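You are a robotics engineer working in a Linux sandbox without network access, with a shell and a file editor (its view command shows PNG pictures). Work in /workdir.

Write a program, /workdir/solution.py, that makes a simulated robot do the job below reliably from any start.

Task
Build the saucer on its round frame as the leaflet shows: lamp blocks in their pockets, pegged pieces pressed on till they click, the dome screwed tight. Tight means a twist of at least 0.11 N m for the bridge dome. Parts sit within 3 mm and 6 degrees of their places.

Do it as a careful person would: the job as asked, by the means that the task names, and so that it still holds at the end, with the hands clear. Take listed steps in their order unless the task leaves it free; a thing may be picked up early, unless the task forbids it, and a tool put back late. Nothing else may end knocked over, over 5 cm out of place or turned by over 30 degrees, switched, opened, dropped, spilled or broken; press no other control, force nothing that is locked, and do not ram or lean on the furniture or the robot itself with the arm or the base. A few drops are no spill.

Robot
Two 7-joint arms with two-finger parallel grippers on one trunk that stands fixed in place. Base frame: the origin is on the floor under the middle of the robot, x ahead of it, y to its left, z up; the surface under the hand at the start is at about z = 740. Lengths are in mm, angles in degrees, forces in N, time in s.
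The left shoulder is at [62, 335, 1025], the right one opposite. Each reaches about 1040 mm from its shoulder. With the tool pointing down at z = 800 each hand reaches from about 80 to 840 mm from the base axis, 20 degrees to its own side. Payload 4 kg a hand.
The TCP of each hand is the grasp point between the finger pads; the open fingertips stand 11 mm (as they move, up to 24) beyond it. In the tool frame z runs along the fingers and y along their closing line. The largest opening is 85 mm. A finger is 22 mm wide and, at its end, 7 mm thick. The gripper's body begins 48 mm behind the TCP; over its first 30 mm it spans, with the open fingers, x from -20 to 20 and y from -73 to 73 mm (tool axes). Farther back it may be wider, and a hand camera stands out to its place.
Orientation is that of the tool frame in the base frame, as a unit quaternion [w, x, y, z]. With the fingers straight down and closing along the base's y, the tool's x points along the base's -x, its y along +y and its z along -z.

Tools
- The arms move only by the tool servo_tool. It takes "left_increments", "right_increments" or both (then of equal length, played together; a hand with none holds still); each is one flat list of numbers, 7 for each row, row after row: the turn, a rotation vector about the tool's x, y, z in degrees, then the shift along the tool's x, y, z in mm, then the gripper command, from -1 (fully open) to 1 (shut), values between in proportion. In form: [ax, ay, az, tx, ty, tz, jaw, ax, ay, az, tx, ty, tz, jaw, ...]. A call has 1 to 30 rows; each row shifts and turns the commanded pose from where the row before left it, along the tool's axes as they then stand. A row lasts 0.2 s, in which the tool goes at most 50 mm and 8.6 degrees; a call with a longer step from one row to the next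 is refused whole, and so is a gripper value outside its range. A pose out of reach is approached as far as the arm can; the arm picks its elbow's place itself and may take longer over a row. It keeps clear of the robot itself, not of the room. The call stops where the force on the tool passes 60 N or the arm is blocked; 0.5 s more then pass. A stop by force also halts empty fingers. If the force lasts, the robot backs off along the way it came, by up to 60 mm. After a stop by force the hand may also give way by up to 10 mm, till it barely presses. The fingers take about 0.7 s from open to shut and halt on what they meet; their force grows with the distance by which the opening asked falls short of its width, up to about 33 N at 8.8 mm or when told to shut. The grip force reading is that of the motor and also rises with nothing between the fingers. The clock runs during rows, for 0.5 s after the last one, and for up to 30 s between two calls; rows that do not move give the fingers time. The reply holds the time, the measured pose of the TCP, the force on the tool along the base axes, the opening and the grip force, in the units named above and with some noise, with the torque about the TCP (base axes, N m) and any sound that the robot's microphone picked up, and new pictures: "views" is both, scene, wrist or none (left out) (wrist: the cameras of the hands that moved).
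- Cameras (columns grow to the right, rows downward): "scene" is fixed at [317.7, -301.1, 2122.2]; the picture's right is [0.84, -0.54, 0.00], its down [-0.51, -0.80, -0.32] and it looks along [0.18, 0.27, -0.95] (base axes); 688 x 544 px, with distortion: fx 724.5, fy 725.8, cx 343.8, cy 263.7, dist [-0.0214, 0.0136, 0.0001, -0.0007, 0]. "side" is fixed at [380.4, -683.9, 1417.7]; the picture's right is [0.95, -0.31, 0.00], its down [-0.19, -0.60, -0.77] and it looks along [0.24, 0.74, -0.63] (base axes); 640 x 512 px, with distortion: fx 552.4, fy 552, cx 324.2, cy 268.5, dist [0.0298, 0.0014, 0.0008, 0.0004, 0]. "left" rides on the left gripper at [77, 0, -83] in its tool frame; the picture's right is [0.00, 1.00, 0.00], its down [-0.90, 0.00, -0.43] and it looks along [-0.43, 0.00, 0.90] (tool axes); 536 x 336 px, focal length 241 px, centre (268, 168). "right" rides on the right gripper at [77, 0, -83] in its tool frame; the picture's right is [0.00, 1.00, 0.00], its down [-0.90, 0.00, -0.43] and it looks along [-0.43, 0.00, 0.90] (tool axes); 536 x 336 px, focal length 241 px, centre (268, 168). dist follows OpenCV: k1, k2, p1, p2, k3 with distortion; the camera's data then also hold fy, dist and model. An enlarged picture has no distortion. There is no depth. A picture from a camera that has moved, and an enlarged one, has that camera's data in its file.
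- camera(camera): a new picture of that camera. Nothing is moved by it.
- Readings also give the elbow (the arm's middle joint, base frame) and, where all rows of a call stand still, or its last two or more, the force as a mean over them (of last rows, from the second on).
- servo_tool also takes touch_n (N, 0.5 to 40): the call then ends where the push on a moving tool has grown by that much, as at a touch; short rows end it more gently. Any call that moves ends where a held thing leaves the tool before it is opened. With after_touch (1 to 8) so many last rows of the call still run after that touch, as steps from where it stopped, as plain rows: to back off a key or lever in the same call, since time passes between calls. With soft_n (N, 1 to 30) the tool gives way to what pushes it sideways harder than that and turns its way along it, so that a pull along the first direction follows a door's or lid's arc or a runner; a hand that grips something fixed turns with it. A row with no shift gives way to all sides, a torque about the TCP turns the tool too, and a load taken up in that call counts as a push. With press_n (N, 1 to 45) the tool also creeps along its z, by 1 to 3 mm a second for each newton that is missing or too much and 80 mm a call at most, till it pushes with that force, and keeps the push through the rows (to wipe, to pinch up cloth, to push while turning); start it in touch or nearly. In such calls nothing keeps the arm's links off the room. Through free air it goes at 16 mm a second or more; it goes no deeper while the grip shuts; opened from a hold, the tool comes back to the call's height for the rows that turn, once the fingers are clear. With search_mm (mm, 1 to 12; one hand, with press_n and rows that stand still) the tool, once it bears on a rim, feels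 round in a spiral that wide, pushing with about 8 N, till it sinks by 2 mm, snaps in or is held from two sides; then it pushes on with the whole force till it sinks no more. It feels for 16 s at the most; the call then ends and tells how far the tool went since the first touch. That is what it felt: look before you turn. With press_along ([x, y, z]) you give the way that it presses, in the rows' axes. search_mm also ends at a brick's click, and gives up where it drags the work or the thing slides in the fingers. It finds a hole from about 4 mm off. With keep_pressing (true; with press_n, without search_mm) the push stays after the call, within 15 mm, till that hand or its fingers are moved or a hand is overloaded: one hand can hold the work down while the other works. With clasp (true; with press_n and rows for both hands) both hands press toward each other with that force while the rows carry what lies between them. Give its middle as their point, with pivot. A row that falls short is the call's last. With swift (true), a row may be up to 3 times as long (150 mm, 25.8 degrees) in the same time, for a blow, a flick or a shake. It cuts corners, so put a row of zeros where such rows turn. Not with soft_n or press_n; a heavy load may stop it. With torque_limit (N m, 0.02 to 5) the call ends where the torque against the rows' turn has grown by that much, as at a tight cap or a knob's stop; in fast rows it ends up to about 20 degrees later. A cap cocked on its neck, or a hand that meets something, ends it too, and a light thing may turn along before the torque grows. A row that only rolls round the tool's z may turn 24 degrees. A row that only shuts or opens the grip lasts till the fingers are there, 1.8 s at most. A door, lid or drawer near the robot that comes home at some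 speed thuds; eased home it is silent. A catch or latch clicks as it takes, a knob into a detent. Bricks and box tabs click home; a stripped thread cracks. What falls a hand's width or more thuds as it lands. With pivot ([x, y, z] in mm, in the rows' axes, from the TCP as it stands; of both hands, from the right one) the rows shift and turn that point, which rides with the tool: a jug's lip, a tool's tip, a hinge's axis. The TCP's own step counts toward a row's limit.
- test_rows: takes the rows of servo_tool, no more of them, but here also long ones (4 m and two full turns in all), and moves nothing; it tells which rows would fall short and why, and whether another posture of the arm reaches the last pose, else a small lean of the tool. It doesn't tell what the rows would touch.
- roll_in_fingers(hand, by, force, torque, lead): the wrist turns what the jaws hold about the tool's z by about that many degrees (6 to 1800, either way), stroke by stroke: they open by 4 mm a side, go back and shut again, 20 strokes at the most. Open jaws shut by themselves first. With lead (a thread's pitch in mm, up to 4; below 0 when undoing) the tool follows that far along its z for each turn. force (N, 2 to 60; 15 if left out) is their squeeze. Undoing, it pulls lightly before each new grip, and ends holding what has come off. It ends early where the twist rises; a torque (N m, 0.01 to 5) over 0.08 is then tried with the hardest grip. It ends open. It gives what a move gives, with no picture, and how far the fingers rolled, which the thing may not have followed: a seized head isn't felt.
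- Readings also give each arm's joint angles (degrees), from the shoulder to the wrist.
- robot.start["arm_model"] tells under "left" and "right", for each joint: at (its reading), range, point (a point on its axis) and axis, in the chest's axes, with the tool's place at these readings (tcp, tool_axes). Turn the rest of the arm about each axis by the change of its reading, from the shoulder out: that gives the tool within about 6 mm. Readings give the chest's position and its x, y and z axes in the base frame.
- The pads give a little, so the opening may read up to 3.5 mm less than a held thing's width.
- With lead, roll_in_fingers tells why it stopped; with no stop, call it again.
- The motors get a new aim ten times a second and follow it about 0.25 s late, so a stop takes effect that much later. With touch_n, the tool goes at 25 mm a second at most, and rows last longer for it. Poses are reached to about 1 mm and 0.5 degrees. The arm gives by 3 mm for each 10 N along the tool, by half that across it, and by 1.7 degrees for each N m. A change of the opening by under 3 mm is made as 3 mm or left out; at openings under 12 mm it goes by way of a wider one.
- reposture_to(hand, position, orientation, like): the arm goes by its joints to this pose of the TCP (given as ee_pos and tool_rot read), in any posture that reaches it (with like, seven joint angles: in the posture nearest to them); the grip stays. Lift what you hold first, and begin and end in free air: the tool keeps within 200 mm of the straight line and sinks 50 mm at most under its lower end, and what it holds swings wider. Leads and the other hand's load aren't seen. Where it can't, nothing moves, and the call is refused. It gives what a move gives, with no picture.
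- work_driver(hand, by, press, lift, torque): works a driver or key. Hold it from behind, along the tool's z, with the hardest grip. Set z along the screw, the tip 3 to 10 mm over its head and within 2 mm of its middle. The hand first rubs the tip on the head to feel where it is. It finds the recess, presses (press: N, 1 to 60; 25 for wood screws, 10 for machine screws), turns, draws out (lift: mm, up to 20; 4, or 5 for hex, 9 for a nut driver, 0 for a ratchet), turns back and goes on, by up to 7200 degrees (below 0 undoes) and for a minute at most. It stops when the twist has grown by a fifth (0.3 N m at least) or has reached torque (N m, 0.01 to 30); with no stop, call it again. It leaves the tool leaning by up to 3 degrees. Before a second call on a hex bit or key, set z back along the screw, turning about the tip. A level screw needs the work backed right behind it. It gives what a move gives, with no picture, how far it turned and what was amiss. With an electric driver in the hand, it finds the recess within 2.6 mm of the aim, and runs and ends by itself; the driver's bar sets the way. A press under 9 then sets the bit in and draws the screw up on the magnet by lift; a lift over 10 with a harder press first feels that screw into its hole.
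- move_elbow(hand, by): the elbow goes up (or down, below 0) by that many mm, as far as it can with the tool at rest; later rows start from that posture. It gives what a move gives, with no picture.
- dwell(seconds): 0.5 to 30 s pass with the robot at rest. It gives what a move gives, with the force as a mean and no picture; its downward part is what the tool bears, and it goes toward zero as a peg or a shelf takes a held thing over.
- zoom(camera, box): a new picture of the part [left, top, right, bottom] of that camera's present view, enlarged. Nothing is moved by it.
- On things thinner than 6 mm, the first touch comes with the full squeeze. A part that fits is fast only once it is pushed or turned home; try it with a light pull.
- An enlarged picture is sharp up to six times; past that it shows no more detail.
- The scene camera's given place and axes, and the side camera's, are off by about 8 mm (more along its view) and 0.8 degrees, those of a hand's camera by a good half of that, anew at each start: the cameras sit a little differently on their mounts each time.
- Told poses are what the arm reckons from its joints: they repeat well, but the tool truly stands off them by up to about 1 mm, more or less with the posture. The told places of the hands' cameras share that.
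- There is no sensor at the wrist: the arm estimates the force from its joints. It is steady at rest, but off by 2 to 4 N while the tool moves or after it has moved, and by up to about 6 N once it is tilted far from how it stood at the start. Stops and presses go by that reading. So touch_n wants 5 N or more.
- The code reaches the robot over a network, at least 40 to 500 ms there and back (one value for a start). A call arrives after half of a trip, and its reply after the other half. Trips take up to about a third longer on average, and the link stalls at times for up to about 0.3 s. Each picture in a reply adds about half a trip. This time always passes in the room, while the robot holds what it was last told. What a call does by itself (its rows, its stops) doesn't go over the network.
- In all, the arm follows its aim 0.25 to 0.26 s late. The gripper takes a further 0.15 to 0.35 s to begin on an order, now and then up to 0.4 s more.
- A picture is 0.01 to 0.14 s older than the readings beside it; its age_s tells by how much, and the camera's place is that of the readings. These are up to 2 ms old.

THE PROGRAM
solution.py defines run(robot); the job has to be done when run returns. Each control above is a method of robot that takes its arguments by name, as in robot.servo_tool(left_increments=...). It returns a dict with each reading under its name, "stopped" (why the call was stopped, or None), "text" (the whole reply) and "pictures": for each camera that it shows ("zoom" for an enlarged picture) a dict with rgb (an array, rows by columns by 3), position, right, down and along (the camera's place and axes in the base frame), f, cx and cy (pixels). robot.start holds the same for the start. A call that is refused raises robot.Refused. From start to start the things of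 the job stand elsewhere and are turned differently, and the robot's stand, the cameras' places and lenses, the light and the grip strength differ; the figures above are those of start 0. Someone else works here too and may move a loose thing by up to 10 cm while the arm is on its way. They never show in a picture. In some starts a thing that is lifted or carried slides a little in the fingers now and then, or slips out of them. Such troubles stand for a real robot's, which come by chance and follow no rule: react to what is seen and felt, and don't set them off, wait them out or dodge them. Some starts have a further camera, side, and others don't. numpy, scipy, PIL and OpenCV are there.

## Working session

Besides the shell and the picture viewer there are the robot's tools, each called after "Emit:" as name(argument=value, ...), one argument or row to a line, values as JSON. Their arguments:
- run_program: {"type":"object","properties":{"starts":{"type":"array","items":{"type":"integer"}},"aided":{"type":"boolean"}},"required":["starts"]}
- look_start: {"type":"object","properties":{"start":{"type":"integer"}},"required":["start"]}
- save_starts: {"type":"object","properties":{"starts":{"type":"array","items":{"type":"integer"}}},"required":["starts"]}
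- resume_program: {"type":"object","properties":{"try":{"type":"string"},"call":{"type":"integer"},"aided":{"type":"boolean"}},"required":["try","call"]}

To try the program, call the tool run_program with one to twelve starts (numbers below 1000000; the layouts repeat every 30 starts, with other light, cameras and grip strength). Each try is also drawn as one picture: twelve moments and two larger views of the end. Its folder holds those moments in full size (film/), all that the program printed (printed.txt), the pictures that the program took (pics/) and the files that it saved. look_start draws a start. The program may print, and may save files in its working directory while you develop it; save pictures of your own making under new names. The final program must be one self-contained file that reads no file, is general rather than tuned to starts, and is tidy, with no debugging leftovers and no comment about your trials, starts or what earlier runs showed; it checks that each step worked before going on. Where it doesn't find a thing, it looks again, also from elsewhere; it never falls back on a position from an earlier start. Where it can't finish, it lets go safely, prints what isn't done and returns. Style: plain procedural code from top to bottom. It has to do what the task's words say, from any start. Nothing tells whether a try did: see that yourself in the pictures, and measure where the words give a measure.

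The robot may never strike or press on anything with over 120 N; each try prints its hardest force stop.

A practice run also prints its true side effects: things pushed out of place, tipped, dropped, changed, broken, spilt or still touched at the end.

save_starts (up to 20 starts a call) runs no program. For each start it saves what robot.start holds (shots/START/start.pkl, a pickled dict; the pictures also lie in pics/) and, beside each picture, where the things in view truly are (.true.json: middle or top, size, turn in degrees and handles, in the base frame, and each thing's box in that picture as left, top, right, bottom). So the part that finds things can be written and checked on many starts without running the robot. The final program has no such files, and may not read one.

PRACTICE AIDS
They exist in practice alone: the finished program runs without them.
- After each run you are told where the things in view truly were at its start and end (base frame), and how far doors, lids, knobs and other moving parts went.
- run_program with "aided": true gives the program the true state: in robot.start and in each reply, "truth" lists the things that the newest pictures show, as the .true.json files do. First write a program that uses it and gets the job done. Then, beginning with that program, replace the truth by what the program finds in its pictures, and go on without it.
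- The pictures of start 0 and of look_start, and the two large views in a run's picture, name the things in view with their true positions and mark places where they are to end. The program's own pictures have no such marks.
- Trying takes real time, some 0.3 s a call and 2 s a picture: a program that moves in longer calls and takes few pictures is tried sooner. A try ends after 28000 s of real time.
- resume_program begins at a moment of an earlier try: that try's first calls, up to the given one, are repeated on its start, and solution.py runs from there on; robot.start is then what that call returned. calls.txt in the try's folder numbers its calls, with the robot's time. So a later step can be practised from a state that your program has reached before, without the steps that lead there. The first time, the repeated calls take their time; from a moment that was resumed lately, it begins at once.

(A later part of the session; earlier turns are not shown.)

```bash
cd /workdir && ls && wc -l src/*.py dev/hooks.py && cat mk.sh && cat src/10_geom.py src/20_arm.py src/30_move.py
```

```text
dev
mk.sh
pics
runs
shots
solution.py
src
start0
v
  107 src/10_geom.py
  109 src/20_arm.py
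  153 src/30_move.py
   56 src/40_cam.py
  252 src/50_shapes.py
   31 src/55_gripper.py
  136 src/60_fit.py
  240 src/65_search.py
  274 src/70_survey.py
  260 src/75_plan.py
  175 src/80_handle.py
  221 src/85_build.py
   25 dev/hooks.py
 2039 total
#!/bin/bash
cd /workdir
if [ "$1" = final ]; then cat src/*.py | grep -v '# dev$' > solution.py; else cat src/*.py dev/hooks.py $@ > solution.py; fi
python3 -c "import ast;ast.parse(open('solution.py').read())" && wc -l solution.py
"""Builds the saucer model on its frame, in the order of the leaflet.

Every part is found and measured with the hand cameras by fitting its edges.  Poses are 4 x 4
matrices in the base frame; lengths are in mm, angles in degrees.
"""
import functools
import itertools

import cv2
import numpy as np
from scipy import ndimage
from scipy.spatial import cKDTree
from scipy.spatial.transform import Rotation

HANDS = ("left", "right")
UP = np.array([0.0, 0.0, 1.0])
S = {}  # all that is known about the robot and the table in this run


class Failed(Exception):
    """A step that did not work."""


# ---------------------------------------------------------------- poses

def unit(v):
    return np.asarray(v, float) / max(np.linalg.norm(v), 1e-9)


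def turn(vector):
    """The pose that turns by a rotation vector."""
    T = np.eye(4)
    T[:3, :3] = cv2.Rodrigues(np.radians(np.asarray(vector, float)))[0]
    return T


def yaw(angle):
    return turn([0, 0, angle])


def shift(x, y=None, z=None):
    T = np.eye(4)
    T[:3, 3] = x if y is None else (x, y, z)
    return T


def inv(T):
    I = np.eye(4)
    I[:3, :3] = T[:3, :3].T
    I[:3, 3] = -T[:3, :3].T @ T[:3, 3]
    return I


def apply(T, points):
    return np.asarray(points, float) @ T[:3, :3].T + T[:3, 3]


def placed(T, position):
    """The orientation of T at another position."""
    T = T.copy()
    T[:3, 3] = position
    return T


def about(point, vector):
    """The motion that turns by a rotation vector about a point."""
    return shift(point) @ turn(vector) @ shift(-np.asarray(point, float))


def rotvec(T):
    return Rotation.from_matrix(T[:3, :3]).as_rotvec(degrees=True)


def angle_between(a, b):
    return np.degrees(np.arctan2(np.linalg.norm(np.cross(a, b)), np.dot(a, b)))


def tilt(T):
    """How far the z axis of a pose leans from the vertical."""
    return angle_between(T[:3, 2], UP)


def heading(v):
    return np.degrees(np.arctan2(v[1], v[0]))


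def wrap(angle, period=360):
    return (angle + period / 2) % period - period / 2


def polar(r, angle, z=0.0):
    r, angle, z = np.broadcast_arrays(r, np.radians(angle), z)
    return np.stack([r * np.cos(angle), r * np.sin(angle), z], -1).astype(float)


def blend(A, B, share):
    """The pose that lies a share of the way from A to B."""
    return placed(A @ turn(share * rotvec(inv(A) @ B)), A[:3, 3] + share * (B[:3, 3] - A[:3, 3]))


def distance(A, B):
    """How far apart two poses are, in mm and in degrees."""
    return np.linalg.norm(A[:3, 3] - B[:3, 3]), np.linalg.norm(rotvec(inv(A) @ B))


DOWN = turn([0, 180, 0])  # fingers down, camera towards the robot


# ---------------------------------------------------------------- arm model

def joints(hand):
    return np.array(S["reply"][hand + "_joint angles"], float)


def forward(hand, q):
    """The tool pose at joint angles q, with a point on each joint and its axis."""
    model = S["arms"][hand]
    T, points, axes = S["chest"], [], []
    for point, axis, angle in zip(model["point"], model["axis"], q - model["at"]):
        points.append(T[:3, :3] @ point + T[:3, 3])
        axes.append(T[:3, :3] @ axis)
        step = turn(axis * angle)
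        step[:3, 3] = point - step[:3, :3] @ point
        T = T @ step
    return T @ model["tool"], np.array(points), np.array(axes)


def elbow_lean(hand, points):
    """How far the elbow leans outwards from the top of its circle."""
    along = unit(points[5] - points[1])
    top = unit(UP - along * along[2])
    out = np.cross(top, along) * (1 if hand == "left" else -1)
    return np.degrees(np.arctan2((points[3] - points[1]) @ out, (points[3] - points[1]) @ top))


def joint_step(hand, q, goal, lean=None):
    """One least-squares step of the joints towards a pose, and the miss before it."""
    T, points, axes = forward(hand, q)
    error = np.r_[(goal[:3, 3] - T[:3, 3]) / 1000, np.radians(rotvec(goal @ inv(T)))]
    J = np.r_[np.cross(axes, (T[:3, 3] - points) / 1000).T, axes.T]
    step = np.degrees(J.T @ np.linalg.solve(J @ J.T + 1e-5 * np.eye(6), error))
    if lean is not None:
        free = np.linalg.svd(J)[2][-1]
        now = elbow_lean(hand, points)
        rate = elbow_lean(hand, forward(hand, q + free)[1]) - now
        step = step + free * np.clip((lean - now) * rate / (rate ** 2 + 0.02), -15, 15)
    return q + step * min(1, 25 / max(np.abs(step).max(), 1e-9)), np.linalg.norm(error)


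def joint_room(hand, q):
    """The smallest distance of a joint from the end of its range."""
    low, high = S["arms"][hand]["range"].T
    return min((q - low).min(), (high - q).min(), q[3] - 8)


def within_reach(hand, T, spare=0):
    arm = S["arms"][hand]
    span = np.linalg.norm(T[..., :3, 3] - arm["hand_length"] * T[..., :3, 2] - arm["shoulder"], axis=-1)
    return (265 < span) & (span < arm["length"] - 5 - spare)


def posture(hand, T, lean=12):
    """Joint angles with the elbow up that put the tool at T, or None."""
    if not within_reach(hand, T):
        return None
    arm = S["arms"][hand]
    wrist = T[:3, 3] - arm["hand_length"] * T[:3, 2]
    q = np.array([0.0, 35, 0, 75, 0, 65, 0])
    side = forward(hand, q)[2][0, 2]
    q[0] = side * heading(wrist - arm["shoulder"])
    now, _, axes = forward(hand, q)
    q[6] = rotvec(T @ inv(now)) @ axes[6]
    for _ in range(25):
        before = q
        q, miss = joint_step(hand, q, T, lean)
        if miss < 1e-3 and np.abs(q - before).max() < 0.5:
            q[6] = wrap(q[6])
            return q
    return None


def follow(hand, q, poses):
    """The joint angles after the tool has gone through the poses, and the least room on the way."""
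    room, start = joint_room(hand, q), forward(hand, q)[0]
    for goal in poses:
        mm, degrees = distance(start, goal)
        count = int(max(mm / 60, degrees / 20)) + 1
        for share in np.arange(1, count + 1) / count:
            T = blend(start, goal, share)
            if not within_reach(hand, T):
                return q, -90.0
            for _ in range(4):
                q, miss = joint_step(hand, q, T)
                if miss < 0.01:
                    break
            room = min(room, joint_room(hand, q))
        start = goal
    return q, room


def read_arms(start):
    S["chest"] = shift(start["chest position"])
    S["chest"][:3, :3] = np.array(start["chest axes"]).T
    S["arms"] = {}
    for hand in HANDS:
        told = start["arm_model"][hand]
        arm = {key: np.array(told[key], float) for key in ("at", "range", "point")}
        arm["axis"] = np.array([unit(axis) for axis in told["axis"]])
        arm["tool"] = shift(told["tcp"])
        arm["tool"][:3, :3] = Rotation.from_matrix(np.array(told["tool_axes"]).T).as_matrix()
        shoulder, elbow, wrist = arm["point"][[1, 3, 5]]
        arm["shoulder"] = apply(S["chest"], shoulder)
        arm["length"] = np.linalg.norm(elbow - shoulder) + np.linalg.norm(wrist - elbow)
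        arm["hand_length"] = np.linalg.norm(told["tcp"] - wrist)
        S["arms"][hand] = arm


# ---------------------------------------------------------------- moving

def tool(hand):
    """The measured pose of a hand's TCP."""
    w, x, y, z = S["reply"][hand + "_tool_rot"]
    T = shift(S["reply"][hand + "_ee_pos"])
    T[:3, :3] = Rotation.from_quat([x, y, z, w]).as_matrix()
    return T


def gap(hand):
    return S["reply"][hand + "_finger_gap"]


def force(hand):
    return np.array(S["reply"][hand + "_ft_force"], float)


def call(name, **arguments):
    """Runs a control of the robot and keeps its readings."""
    try:
        reply = getattr(S["robot"], name)(**arguments)
    except S["robot"].Refused as refusal:
        raise Failed(f"{name} was refused: {refusal}")
    S["reply"] = {**S["reply"], **reply}
    S["heard"] += [line for line in reply["text"].splitlines() if line.startswith("heard")]
    log(name, arguments, reply)  # dev
    return reply


def send(hand, rows, **options):
    """Plays rows of (turn, shift) with the present opening.  Returns the last reply."""
    jaw = float(np.clip(1 - S["opening"][hand] / 42.5, -1, 1))
    for first in range(0, len(rows), 30):
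        flat = [float(v) for row in rows[first:first + 30] for v in (*row, jaw)]
        reply = call("servo_tool", **{hand + "_increments": flat}, views="none", **options)
        if reply["stopped"]:
            break
    return reply


def still(count):
    return [np.zeros(6)] * count


def move(hand, poses, step=45.0, rest=0, opening=None, **options):
    """Takes the tool straight through the poses.  Tells whether it got to the last one."""
    if opening is not None:
        S["opening"][hand] = opening
    rows, start = [], S["aim"][hand]
    for goal in poses:
        mm, degrees = distance(start, goal)
        if mm < 0.01 and degrees < 0.01:
            continue
        count = int(max(mm / step, degrees / min(8.0, step / 3))) + 1
        stops = [blend(start, goal, i / count) for i in range(count + 1)]
        rows += [np.r_[rotvec(D), D[:3, 3]] for D in (inv(a) @ b for a, b in zip(stops, stops[1:]))]
        start = goal
    reply = send(hand, rows + still(rest) or still(1), **options)
    mm, degrees = distance(tool(hand), start)
    arrived = not reply["stopped"] and mm < 4 and degrees < 2
    S["aim"][hand] = start if arrived else tool(hand)
    return arrived


def routes(start, goal):
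    """The two ways round from one tool pose to another, each as a list of poses."""
    lean_a, lean_b = (turn(unit(np.cross(-UP, T[:3, 2])) * angle_between(-UP, T[:3, 2])) for T in (start, goal))
    from_yaw, to_yaw = (heading((inv(L) @ T)[:3, 0]) for L, T in ((lean_a, start), (lean_b, goal)))
    short = wrap(to_yaw - from_yaw)
    for angle in (short, short - np.copysign(360, short)):
        count = int(abs(angle) / 60) + 1
        yield [placed(blend(lean_a, lean_b, s) @ yaw(s * angle) @ inv(lean_a) @ start,
                      start[:3, 3] + s * (goal[:3, 3] - start[:3, 3]))
               for s in np.arange(1, count + 1) / count]


def best_route(hand, q, start, goal):
    """The route that keeps the joints in their ranges: its poses, the last joint angles, the room."""
    best = None
    for poses in routes(start, goal):
        end, room = follow(hand, q, poses)
        if best is None or room > best[2] + 1:
            best = poses, end, room
        if room > 12:
            break
    return best


def raise_elbow(hand):
    """Brings the elbow back towards the top of its circle where it has wandered off."""
    points = forward(hand, joints(hand))[1]
    lean = elbow_lean(hand, points)
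    if abs(lean - 8) > 22:
        along = unit(points[5] - points[1])
        radius = np.linalg.norm(np.cross(points[3] - points[1], along)) * np.hypot(*along[:2])
        rise = radius * (np.cos(np.radians(12 if lean > 0 else 3)) - np.cos(np.radians(lean)))
        if rise > 4:
            call("move_elbow", hand=hand, by=float(rise))


def over_things(poses, points):
    """A path in short steps, each raised till some points that ride with the tool pass over all that is known."""
    path = poses[:1]
    for start, goal in zip(poses, poses[1:]):
        mm, degrees = distance(start, goal)
        count = int(max(mm / 22, degrees / 7.5)) + 1
        path += [blend(start, goal, (i + 1) / count) for i in range(count)]
    known, ground = obstacles(), np.full((400, 400), S["table"])
    np.maximum.at(ground, tuple(np.clip(known[:, :2].T // 5 + [[0], [200]], 0, 399).astype(int)), known[:, 2])
    ground = ndimage.maximum_filter(ground, 7)
    heights = []
    for T in path:
        x, y, z = apply(T, points).T
        under = ground[tuple(np.clip([x // 5, y // 5 + 200], 0, 399).astype(int))]
        heights.append(T[2, 3] + max((under + 12 - z).max(), 0))
    return [placed(T, [*T[:2, 3], z]) for T, z in zip(path, ndimage.maximum_filter1d(heights, 3))]


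def travel(hand, goal, height=0.0, load=(), **options):
    """Goes to a pose through free air, no lower than a height.  The load is points of a thing in the hand."""
    start = S["aim"][hand]
    lifted = [placed(T, [*T[:2, 3], max(T[2, 3], height)]) for T in (start, goal)]
    q = follow(hand, joints(hand), lifted[:1])[0]
    poses, _, room = best_route(hand, q, *lifted)
    if room < 2 and posture(hand, lifted[1]) is not None and reposture(hand, goal):
        poses, lifted[0] = lifted[1:], S["aim"][hand]
    opening = max(gap(hand), options.get("opening", 0))
    poses = over_things(lifted[:1] + poses, np.concatenate([hand_points(opening), np.reshape(load, (-1, 3))]))
    if not move(hand, poses + [goal], **options) and S["reply"]["stopped"]:
        raise Failed("the arm was stopped on its way")


def reposture(hand, goal):
    """Swings the arm by its joints to its usual posture, well above a pose."""
    here = S["aim"][hand]
    move(hand, [placed(here, [*here[:2, 3], max(here[2, 3], S["table"] + 200)])])
    above = placed(goal, [*goal[:2, 3], max(goal[2, 3], S["table"] + 200)])
    for _ in range(8):
        q = posture(hand, above)
        if q is not None:
            x, y, z, w = Rotation.from_matrix(above[:3, :3]).as_quat()
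            try:
                call("reposture_to", hand=hand, position=above[:3, 3].tolist(),
                     orientation=[float(w), float(x), float(y), float(z)], like=np.clip(q, -174, 174).tolist())
            except Failed:
                return False
            S["aim"][hand] = tool(hand)
            return True
        above = shift(-15 * unit(above[:3, 3] - S["arms"][hand]["shoulder"])) @ above
    return False
```

```bash
cd /workdir && cat src/70_survey.py src/75_plan.py
```

```text
# ---------------------------------------------------------------- the table

def mosaic(views, z):
    """The tints of the whole table on a level grid, each from the picture that looks steepest on it."""
    grid = level_grid((200, -680), (1000, 680), 2.0, z)
    values, nearest = np.full(grid.shape, 9, np.float32), np.full(grid.shape[:2], np.inf)
    for view in views:
        seen, _, shown = level_view(view, grid, 2.0)
        off = np.where(shown, np.linalg.norm(grid - camera_pose(view)[:3, 3], axis=2), np.inf)
        values[off < nearest] = seen[off < nearest]
        nearest = np.minimum(off, nearest)
    return grid, values


def large_patches(mask, cells):
    labels = ndimage.label(mask)[0]
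    return mask & (np.bincount(labels.ravel()) > cells)[labels]


def find_mat(views):
    grid, values = mosaic(views, S["table"] + MAT)
    green = large_patches(ndimage.binary_opening(likeness(values, "mat") > 0.4, iterations=2), 1500)
    if not green.any():
        raise Failed("the mat was not found")
    centre, size, angle = cv2.minAreaRect(grid[green][:, :2].astype(np.float32))
    if abs(wrap(angle, 180)) > 45:
        size, angle = size[::-1], angle + 90
    S["mat"] = {"pose": shift(*centre, S["table"] + MAT) @ yaw(wrap(angle, 180)), "half": np.array(size) / 2 + 1.5}


def see_mat(views, thing):
    """Measures the mat's edge next to a thing."""
    if "mat" not in S["solids"]:
        S["solids"]["mat"] = build([block([(*S["mat"]["half"], -MAT), (*S["mat"]["half"], 0)], "mat")])
    pose, met, _ = fit(S["solids"]["mat"], S["mat"]["pose"], views, (4, 2, 1), (2, 2, 0.3, 0.01, 0.01, 0.02),
                       [(solid_of(thing), thing["pose"])])
    note("mat", met, pose[:3, 3] - S["mat"]["pose"][:3, 3])  # dev
    if met > 0.5:
        S["mat"]["pose"] = pose


def on_mat(points, margin=0.0):
    return (np.abs(apply(inv(S["mat"]["pose"]), points)[..., :2]) < S["mat"]["half"] + margin).all(-1)


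def on_frame(points, margin=0.0):
    return np.linalg.norm(points[..., :2] - S["frame"][:2, 3], axis=-1) < 118 + margin


def solid_of(thing):
    return S["solids"][thing["name"]]


def middle(thing):
    return apply(thing["pose"], solid_of(thing)["centre"])


def loose_points(ignored=None):
    return [apply(thing["pose"], solid_of(thing)["points"]) for thing in S["loose"] if thing is not ignored]


def obstacles(ignored=None):
    """Points on all that is known to stand on the table, except for one loose thing."""
    points = loose_points(ignored) + [S["leaflet"]]
    if "frame" in S:
        points += [apply(S["frame"], S["solids"]["frame"]["points"][::2]),
                   apply(S["mat"]["pose"], block([(*S["mat"]["half"], 0)], "mat")["rings"][0])]
    return np.concatenate(points)


def find_leaflet(views):
    """Finds the foot of the leaflet behind the mat.  Keeps points on its face, which leans back."""
    grid, values = mosaic(views, S["table"])
    beyond = apply(inv(S["mat"]["pose"]), grid)[..., 0] > S["mat"]["half"][0] + 20
    paper = ndimage.binary_closing(beyond & (likeness(values, "cream") > 0.3), iterations=2)
    paper = large_patches(ndimage.binary_opening(paper), 900)
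    columns = np.nonzero(paper.any(0))[0]
    if len(columns) < 40:
        return
    foot = grid[paper.argmax(0)[columns], columns]
    lines = [(foot[i], unit(foot[i + len(foot) // 4] - foot[i])) for i in range(0, 3 * len(foot) // 4, 4)]
    near = max((np.abs(np.cross(foot - at, along)[:, 2]) < 4 for at, along in lines), key=np.sum)
    middle = foot[near].mean(0)
    along = np.linalg.svd(foot[near] - middle)[2][0]
    along *= np.sign(along[1])
    back = turn(25 * along)[:3, :3] @ UP
    half = max(np.abs((foot[near] - middle) @ along).max(), 420 - np.ptp(foot[near] @ along) / 2)
    a, b = np.meshgrid(np.arange(-half, half, 8), np.arange(0, 300, 8))
    S["leaflet"] = middle + a.reshape(-1, 1) * along + b.reshape(-1, 1) * back


def park(hand):
    side = 1 if hand == "left" else -1
    travel(hand, placed(yaw(180) @ DOWN, [340, side * 400, S["table"] + 250]), S["table"] + 150, opening=85)
    raise_elbow(hand)
    S["busy"].discard(hand)


def other_hand(hand):
    return HANDS[hand == "left"]


def use(hand):
    """Takes the other hand out of the way."""
    if other_hand(hand) in S["busy"]:
        park(other_hand(hand))
    S["busy"].add(hand)


def overview(hand, low):
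    """Pictures of a hand's half of the table from high above, or from lower down and other places."""
    side, views = 1 if hand == "left" else -1, []
    stations = [(680, side * 230, 400, 25.5), (440, side * 230, 400, 25.5), (400, side * 230, 400, 0)]
    if low:
        x, y, _ = S["mat"]["pose"][:3, 3]
        stations = [(x + ahead, y + side * out, 290, 25.5) for out in (70, 330) for ahead in (-190, -30, 130)]
    use(hand)
    for x, y, height, lean in stations:
        camera = placed(yaw(180) @ turn([0, lean, 0]) @ DOWN @ MOUNT, [x, y, S["table"] + height])
        travel(hand, camera @ inv(MOUNT), rest=3, opening=85)
        views += [picture(hand, box) for box in ([0, 10, 290, 192], [246, 10, 536, 192])]
    park(hand)
    return views


def calibrate(hand):
    """Finds how a hand's camera sits on its mount, from pictures of the frame taken from several sides."""
    solid, rows, misses = S["solids"]["frame"], [], []
    shoulder = S["arms"][hand]["shoulder"]
    aim = S["frame"][:3, 3] + 35 * unit((shoulder - S["frame"][:3, 3]) * [1, 1, 0])
    for facing, lean, roll, far in ((180, 25.5, 0, 250), (180, -5, 0, 215), (100, 0, 0, 215), (100, 30, 0, 235),
                                    (180, 10, 22, 225), (180, 10, -22, 225), (260, 30, 0, 235), (260, 0, 0, 215)):
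        travel(hand, leaned_into_reach(hand, about(aim, [roll, 0, 0]) @ looking(aim, far, facing, lean), aim), rest=3)
        view = picture_of(hand, [aim], 85)
        pose, met, information = fit(solid, S["frame"], [view], (7, 5, 3, 2, 1, 0.5), (10, 10, 10, 1, 1, 2))
        keep("calib", view, pose, met)  # dev
        if met < 0.45:
            continue
        camera = camera_pose(view)
        lever = np.radians(np.cross(camera[:3, :3].T, apply(pose, solid["centre"]) - camera[:3, 3]).T)
        J = np.block([[camera[:3, :3], lever, -np.eye(3), np.zeros((3, 3))],
                      [np.zeros((3, 3)), camera[:3, :3], np.zeros((3, 3)), -np.eye(3)]])
        noise = np.linalg.inv(information) + np.diag([0.2, 0.2, 0.2, 0.05, 0.05, 0.05]) ** 2
        weigh = np.linalg.cholesky(np.linalg.inv(noise)).T
        rows.append(weigh @ J)
        misses.append(weigh @ np.r_[apply(S["frame"], solid["centre"]) - apply(pose, solid["centre"]),
                                    rotvec(S["frame"] @ inv(pose))])
    if len(rows) < 4:
        raise Failed("the frame could not be measured")
    prior = np.diag(1 / np.array([5, 5, 5, 0.5, 0.5, 0.5, 20, 20, 3, 0.1, 0.1, 5]))
    step = np.linalg.lstsq(np.concatenate(rows + [prior]), np.concatenate(misses + [np.zeros(12)]), rcond=None)[0]
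    note(hand, len(rows), step, (np.concatenate(rows) @ step - np.concatenate(misses)).std())  # dev
    S["mount"][hand] = S["mount"][hand] @ shift(step[:3]) @ turn(step[3:6])
    S["frame"] = nudged(solid, S["frame"], step[6:])
    park(hand)


def vacant(ignored=None):
    """A test for points of the work area where no known thing lies."""
    things = cKDTree(np.concatenate(loose_points(ignored) + [np.zeros((1, 3))])[:, :2])
    pockets = [apply(S["frame"] @ seat, S["pieces"]["lamp"][0]["rings"][0]) for name, seat in S["done"] if name == "lamp"]
    fixed = cKDTree(np.concatenate(pockets + [S["leaflet"], np.zeros((1, 3))])[:, :2])

    def test(points):
        behind_front = apply(inv(S["mat"]["pose"]), points)[:, 0] > -S["mat"]["half"][0] - 70
        return (on_mat(points, 170) & behind_front & (things.query(points[:, :2], distance_upper_bound=5)[0] > 4)
                & (fixed.query(points[:, :2], distance_upper_bound=10)[0] > 9))

    return test


def forget(thing):
    S["loose"] = [other for other in S["loose"] if other is not thing]


def viewpoints(hand, centre, far, facing):
    """Two tool poses, clear of the leaflet, from which a point shows from above and from one side."""
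    poses = []
    for lean in (25.5, -3):
        options = [leaned_into_reach(hand, looking(centre, far, facing + turned, lean), centre)
                   for turned in (0, 60, -60, 100, -100, 180)]
        options = [T for T in options if clearance(T, 85, S["leaflet"]) > 19 and comfortable(hand, T)] or options
        sights = [(T @ MOUNT)[:3, 2] for T in poses + options]
        poses.append(max(options, key=lambda T: min(angle_between(sights[0], (T @ MOUNT)[:3, 2]), 22 * len(poses))))
    return poses


def inspect(thing):
    """Looks at a loose thing closely and brings its pose up to date.  Tells whether it is there."""
    name, solid, centre = thing["name"], solid_of(thing), middle(thing)
    spans = {hand: np.linalg.norm(centre - S["arms"][hand]["shoulder"]) - 90 * (hand in S["busy"]) for hand in HANDS}
    hand = min(HANDS, key=spans.get)
    use(hand)
    lying = name in ("lamp", "beacon") and 45 < tilt(thing["pose"]) < 135
    views = []
    for T in viewpoints(hand, centre, 175 + solid["size"] / 2, 180 + lying * wrap(heading(thing["pose"][:3, 2]), 180)):
        travel(hand, T, S["table"] + 110, rest=3, opening=85)
        views.append(picture_of(hand, [centre], solid["size"] + 22))
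    free = vacant(thing)
    found = search(name, views, lambda points: free(points) & (np.hypot(*(points - centre)[:, :2].T) < 28), tries=8)
    score, pose = max(found + [refined(name, thing["pose"], views)], key=lambda entry: entry[0])
    keep("inspect", name, views, [(score, pose)] + found)  # dev
    note("inspect", name, hand, score, [round(float(f[0]), 2) for f in found], apply(pose, solid["centre"]), tilt(pose))  # dev
    if score < 0.62:
        return False
    pose = levelled(solid, fit(solid, pose, views, (1, 0.5), (1, 1, 1, 3, 3, 3))[0])
    if name in ROUND:
        pose = pose @ yaw(heading(-pose[2, :3]) if tilt(pose) > 3 else -heading(pose[:3, 0]))
    thing["pose"] = pose
    if on_mat(centre, solid["size"] + 12) and not on_mat(centre, -solid["size"]):
        see_mat(views, thing)
    return True


def missing(name):
    wanted = [step for step, _ in steps()[len(S["done"]):]].count(name)
    return wanted - sum(thing["name"] == name for thing in S["loose"])


def find_parts(views):
    """Makes the list of loose things anew.  What the pictures leave in doubt is looked at closely."""
    S["loose"] = []
    for name, fallen in [(name, False) for name in KIT] + [(name, True) for name in KIT]:
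        if missing(name):
            free = vacant()
            found = search(name, views, lambda points: free(points) & (on_frame(points) == fallen), 5 + 6 * missing(name))
            keep("found", name, found)  # dev
            doubted = []
            for score, pose in found:
                thing = {"name": name, "pose": pose, "troubles": 0}
                place = middle(thing)
                if not missing(name) or score < 0.4 or len(doubted) > 2:
                    break
                if vacant()(place[None])[0] and all(np.linalg.norm(place - other) > 20 for other in doubted):
                    if (score > 0.7 and name != "lamp" and not fallen) or inspect(thing):
                        S["loose"].append(thing)
                        note("found", name, score, middle(thing), tilt(thing["pose"]))  # dev
                    else:
                        doubted.append(place)


def find_frame(views):
    found = search("frame", views, lambda points: on_mat(points, -20), tries=3)
    if not found or found[0][0] < 0.35:
        raise Failed("the frame was not found")
    note("frame", found[0][0], found[0][1][:3, 3], heading(found[0][1][:3, 0]))  # dev
    S["frame"] = shift(*found[0][1][:2, 3], S["table"] + MAT) @ yaw(heading(found[0][1][:3, 0]))


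def look_over(low=False):
    """Finds the frame and all loose things again."""
    views = overview("left", low) + overview("right", low)
    keep("survey", [dict(v) for v in views])  # dev
    find_frame(views)
    find_parts(views)


def survey():
    """The first look at the table, in which the cameras' mounts are measured too."""
    views = overview("left", False) + overview("right", False)
    keep("survey", [dict(v) for v in views])  # dev
    S["cast"] = {hand: colour_cast([view for view in views if view["hand"] == hand]) for hand in HANDS}
    find_mat(views)
    find_frame(views)
    for hand in HANDS:
        calibrate(hand)
    S["table"] = S["frame"][2, 3] - MAT
    for view in views:
        view.pop("plans", None)
    find_mat(views)
    find_leaflet(views)
    find_parts(views)


# ---------------------------------------------------------------- planning a grip

def kind(name):
    return name.split()[-1]


def grips_about(axes, width, leans, offsets, depths, cost):
    """Grips in a thing's own frame that close along the y of the given axes.

    The fingers come down their z, tipped by each lean and set off sideways by each offset, and end by
    each depth beyond their origin.  The cost is a function of these three.
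    """
    return [{"pose": axes @ turn([0, lean, 0]) @ shift(offset, 0, -depth) @ yaw(flip) @ DOWN @ shift(0, 0, -fingertip(width)),
             "width": width, "cost": cost(lean, offset, depth)}
            for lean in leans for offset in offsets for depth in depths for flip in (0, 180)]


def seating_grips(name):
    """The grips with which a thing can be put in its place."""
    round_about = range(0, 180, 15)
    places = {  # the lowest place for the fingertips, the closing line, the width, the cost
        "lamp": [((x, 0, 6), 90, 9, abs(x)) for x in (0, -6, 6)],
        "board": [((0, 0, 12), 90, 16, 0)],
        "panel": [(polar(94.1, a, 2), a, 45.8, abs(a) / 2) for a in (0, -7, 7, -14, 14)],
        "hull": [(polar(48.4, a, 16.5), a, 45.2, abs(a) / 3) for a in (0, -12, 12, -24, 24)],
        "wedge": [((86, 0, 26), 90, 26, 0)],
        "tower": [((0, 0, 29.3), a, 54, 0) for a in round_about],
        "dome": [((0, 0, 2.5), a, 32, 0) for a in round_about],
        "beacon": [((0, 0, 3), a, 13.6, 0) for a in round_about]}[kind(name)]
    most = {"dome": 0, "tower": 10, "lamp": 30, "wedge": 25}.get(name, 20)
    grips = []
    for point, closing, width, cost in places:
        for lean in range(-most, most + 1, 5):
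            raised = (3 if name in ROUND else 9) * abs(np.sin(np.radians(lean)))
            grips += grips_about(shift(point + raised * UP) @ yaw(closing - 90), width, [lean], [0], [0],
                                 lambda *_: cost + abs(lean))
    return grips


@functools.cache
def holding_grips(name):
    """Further grips, which do for turning a thing over or bringing it nearer."""
    flat, ends, shallow = turn([90, 0, 0]), yaw(90), (3, 1.5, 0, -1.5)
    places = {  # the middle of what is gripped with its closing line as y, the width, the depths, half the faces there
        "lamp": [(shift(0, 0, 6) @ axes, width, shallow, face)
                 for axes, width, face in ((np.eye(4), 9, (12, 6)), (ends, 24, (4.5, 6)), (flat, 12.4, (12, 4.5)))],
        "beacon": [(shift(0, 0, 6.2) @ yaw(a), 13.6, shallow, (2.5, 6)) for a in range(0, 180, 30)]
        + [(shift(0, 0, 6.2) @ flat, 12.5, shallow, (5, 5))],
        "dome": [(shift(0, 0, 4.6) @ yaw(a), 32, shallow, (3.5, 4.6)) for a in range(0, 180, 30)],
        "tower": [(shift(0, 0, 18) @ yaw(a), 54, (4, -4), None) for a in range(0, 180, 30)],
        "board": [(shift(0, 0, 9) @ yaw(a), 46, (5, 2), None) for a in range(0, 180, 30)],
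        "panel": [(yaw(a) @ shift(94.1, 0, 5) @ ends, 45.8, (2, 0, -2), None) for a in (0, -10, 10, -18, 18)],
        "hull": [(yaw(a) @ shift(48.4, 0, 13) @ ends, 45.2, (4, -2), None) for a in (0, -20, 20, -40, 40)],
        "wedge": [(shift(50, 0, 14), 25, (6, 2, -2), None), (shift(52, 0, 13.8) @ flat, 27.5, (6, 3, 0), None)]}
    grips = []
    for axes, width, depths, face in places[kind(name)]:
        most = int(face[0] + 6) // 3 * 3 if face else 0
        some = grips_about(axes, width, range(0, 360, 10), range(-most, most + 1, 3), depths, lambda lean, offset, depth:
                           12 + abs(wrap(lean, 90)) / 2 + abs(offset) + 3 * (depths[0] - depth))
        grips += [grip for grip in some if not face or pad_area(grip, axes, face) > 18]
    return grips


def pad_area(grip, axes, face):
    """How many square millimetres of a face lie under a finger's pad."""
    x, z = np.meshgrid(*(np.arange(0.5 - half, half) for half in face))
    points = apply(inv(grip["pose"]) @ axes, np.stack([x, 0 * x, z], -1))
    return ((np.abs(points[..., 0]) < 11) & (points[..., 2] < fingertip(grip["width"]))).sum()


def clearance(T, opening, points):
    """The least distance of the hand from some points, up to 20."""
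    local = apply(inv(T), points)
    local = local[(np.abs(local[:, :2]) < [125, 100]).all(1) & (local[:, 2] < 45)]
    least = 20.0
    for low, high in gripper_boxes(opening):
        outside = np.maximum(np.maximum(low - local, local - high), 0)
        least = min(least, np.sqrt((outside ** 2).sum(1).min(initial=400)))
    return least


def headroom(T, opening):
    """The height of the hand over the mat or the table, with some to spare for all but the fingertips."""
    boxes = gripper_boxes(opening)
    corners = np.stack([boxes[:, corner, [0, 1, 2]] for corner in np.ndindex(2, 2, 2)], 1).reshape(-1, 3)
    corners = corners @ np.swapaxes(T[..., :3, :3], -1, -2) + T[..., None, :3, 3]
    return (corners[..., 2] - support(corners) - 5 * (np.arange(corners.shape[-2]) >= 16)).min(-1)


def reaches(hand, T):
    return within_reach(hand, T, 6) & within_reach(hand, shift(0, 0, 50) @ T) & (T[..., 2, 2] < -0.4)


def comfortable(hand, T):
    q = posture(hand, T)
    return q is not None and joint_room(hand, q) > 6


def effort(hand, T):
    """A cost for a tool pose.  It is low near the shoulder, upright and with the camera turned away from the robot."""
    far = np.linalg.norm(T[..., :3, 3] - S["arms"][hand]["shoulder"], axis=-1)
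    return far / 100 + (T[..., 0, 0] < 0) + np.degrees(np.arccos(np.clip(-T[..., 2, 2], -1, 1))) / 5


def opening_for(thing, grip, points):
    """The opening with which the fingers can come down around a thing, or None."""
    T, width = thing["pose"] @ grip["pose"], grip["width"]
    for spare in (16, 9, 6):
        opening = min(width + spare, 85)
        if min(headroom(T, opening), headroom(T, width)) > 1.2:
            if clearance(grip["pose"], opening, solid_of(thing)["points"]) > 1.5:
                if min(clearance(T, opening, points), clearance(T, width, points)) > spare / 6:
                    return opening
    return None


def pick_options(thing, grips, goals=None):
    """The grips and hands that reach a thing and one of its goals, the cheapest first."""
    picks, widths = thing["pose"] @ np.array([grip["pose"] for grip in grips]), np.array([grip["width"] for grip in grips])
    clear, options = picks[:, 2, 2] < -0.4, []
    for width in np.unique(widths):
        clear[clear & (widths == width)] = headroom(picks[clear & (widths == width)], width + 6) > 0.8
    for hand in HANDS:
        for number in np.nonzero(clear & reaches(hand, picks))[0]:
            grip, puts = grips[number], [0] if goals is None else put_costs(hand, grips[number], goals)
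            options.append((grip["cost"] + effort(hand, picks[number]) + np.min(puts), {**grip, "hand": hand}))
    return [way for cost, way in sorted(options, key=lambda option: option[0]) if cost < np.inf]


def can_pick(thing, way, points):
    T = thing["pose"] @ way["pose"]
    if any(mm < 2.5 and degrees < 8 for mm, degrees in (distance(T, failed) for failed in S["failed grips"])):
        return False
    way["opening"] = opening_for(thing, way, points)
    return way["opening"] is not None and comfortable(way["hand"], T)


def put_costs(hand, grip, goals):
    poses, costs = goals
    puts = poses @ grip["pose"]
    able = reaches(hand, puts)
    able[able] = headroom(puts[able], grip["width"]) > 1.2
    return np.where(able, costs + effort(hand, puts), np.inf)


def can_put(way, goals, points, margin):
    """Gives a way the cheapest of the goals at which the hand has room to open.  Tells whether there is one."""
    costs = put_costs(way["hand"], way, goals)
    for number in np.argsort(costs)[:min(np.isfinite(costs).sum(), 16)]:
        put = goals[0][number] @ way["pose"]
        if clearance(put, way["width"] + 6, points) > margin and comfortable(way["hand"], put):
            way["goal"] = goals[0][number]
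            return True
    return False


def best_way(thing, grips, goals, margin):
    """The cheapest way to take a thing to one of some goals, or None."""
    points = obstacles(thing)
    for way in pick_options(thing, grips, goals):
        if can_pick(thing, way, points) and can_put(way, goals, points, margin):
            return way
    return None


def seat_goals(name, seat):
    """The poses that count as a thing's place, with their costs."""
    spins = range(0, 360, 30) if name in ROUND else (0, 180) if name == "lamp" else (0,)
    return np.array([S["frame"] @ seat @ yaw(spin) for spin in spins]), np.zeros(len(spins))


def free_spots(thing):
    """A few roomy places on the mat that both hands reach well, each with a cost."""
    size, half = solid_of(thing)["size"], S["mat"]["half"]
    grid = apply(S["mat"]["pose"], level_grid(size + 12 - half, half - size - 12, 10, 0.0).reshape(-1, 3))
    taken = np.concatenate(loose_points(thing) + [apply(S["frame"], S["solids"]["frame"]["points"])])
    room = cKDTree(taken[:, :2]).query(grid[:, :2])[0] - size
    far = np.max([np.hypot(*(grid - S["arms"][hand]["shoulder"])[:, :2].T) for hand in HANDS], 0)
    costs = np.maximum(35 - room, 0) + np.maximum(far - 620, 0) / 5 + np.linalg.norm(grid - middle(thing), axis=1) / 50
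    costs += 10 * ~on_mat(grid, -size - 30) + np.where(room < 8, np.inf, 0)
    spots = []
    while len(spots) < 4 and np.isfinite(costs).any():
        spots.append((grid[np.argmin(costs)], costs.min()))
        costs[np.linalg.norm(grid - spots[-1][0], axis=1) < 50] = np.inf
    return spots


def rests(name):
    """The ways to set a thing down, with their costs: first upright, then those that are a step towards it.

    A small thing may be let go at a lean from which it settles by itself.
    """
    if name not in ("lamp", "beacon"):
        leans = (10, -10, 20, -20) if name in ("dome", "board") else (8, -8)
        return [[(np.eye(4), 0)], [(turn(axis * lean), abs(lean)) for axis in np.eye(3)[:2] for lean in leans]]
    axes = np.eye(3)[:2] if name == "lamp" else np.eye(3)[1:2]
    upright = [(turn(axis * lean), abs(lean) / 2) for axis in axes for lean in (0, -10, 10, -20, 20, -25, 25)]
    sideways = [(turn(axes[0] * side * (90 + lean)), lean / 2) for side in (1, -1) for lean in (0, 10, 20, 30)]
    return [upright, sideways, [(turn([180, 0, 0]), 0)]]


def spot_goals(thing, lies):
    """Poses at which a thing may be set down on the mat, with their costs."""
    solid, poses, costs = solid_of(thing), [], []
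    for spot, spot_cost in free_spots(thing):
        for lie, cost in lies:
            pose = lie @ shift(-solid["centre"])
            pose = shift(0, 0, -apply(pose, solid["points"])[:, 2].min()) @ pose
            poses += [shift(spot) @ yaw(spin) @ pose for spin in range(0, 360, 30)]
            costs += [spot_cost + cost] * 12
    return np.reshape(poses, (-1, 4, 4)), np.array(costs)


def meeting_pose(thing, give, take):
    """A pose in the air at which one hand can pass a thing to the other, or None."""
    side = 1 if take["hand"] == "left" else -1
    place = apply(take["goal"], solid_of(thing)["centre"]) * [1, 1, 0] + (S["table"] + 170) * UP
    options = []
    for lean, swing, spin in itertools.product((20, 35, 50, 65, 80), (0, 25, 50), range(0, 360, 20)):
        pose = yaw(side * swing) @ turn([-side * lean, 0, 0]) @ yaw(spin) @ DOWN @ inv(take["pose"])
        pose = placed(pose @ shift(solid_of(thing)["centre"]), place) @ shift(-solid_of(thing)["centre"])
        giver = pose @ give["pose"]
        if giver[2, 2] < 0.05 and side * giver[1, 2] > 0.3 and giver[0, 2] > -0.1:
            options.append((effort(give["hand"], giver) + effort(take["hand"], pose @ take["pose"]), pose))
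    points = obstacles(thing)
    for _, pose in sorted(options, key=lambda option: option[0])[:30]:
        poses = [(way["hand"], pose @ way["pose"] @ shift(0, 0, back)) for way in (give, take) for back in (0, -70)]
        if all(headroom(T, 85) > 20 and clearance(T, 85, points) > 19 and comfortable(hand, T) for hand, T in poses):
            return pose
    return None


def passing_ways(thing):
    """Two ways: one hand lifts a thing that lies the wrong way up, the other takes it over and sets it upright."""
    points, goals = obstacles(thing), spot_goals(thing, rests(thing["name"])[0])
    gives = (way for way in pick_options(thing, holding_grips(thing["name"])) if can_pick(thing, way, points))
    for give in itertools.islice(gives, 25):
        giver = apply(give["pose"], np.concatenate([hand_points(give["width"]), hand_points(give["width"] + 12)]))
        for grip in sorted(seating_grips(thing["name"]), key=lambda grip: grip["cost"])[:12]:
            take = {**grip, "hand": other_hand(give["hand"]), "opening": grip["width"] + 14}
            if clearance(take["pose"], take["opening"], giver) > 5 and can_put(take, goals, points, 3):
                give["goal"] = meeting_pose(thing, give, take)
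                if give["goal"] is not None:
                    return [give, take]
    return None


def detour(thing):
    """The ways that bring a thing which can't go straight to its place into a better lie."""
    name = thing["name"]
    for lies in rests(name):
        way = best_way(thing, seating_grips(name) + holding_grips(name), spot_goals(thing, lies), 3)
        if way:
            return [way]
    ways = passing_ways(thing)
    if not ways:
        raise Failed("no way to grip it was found")
    return ways
```

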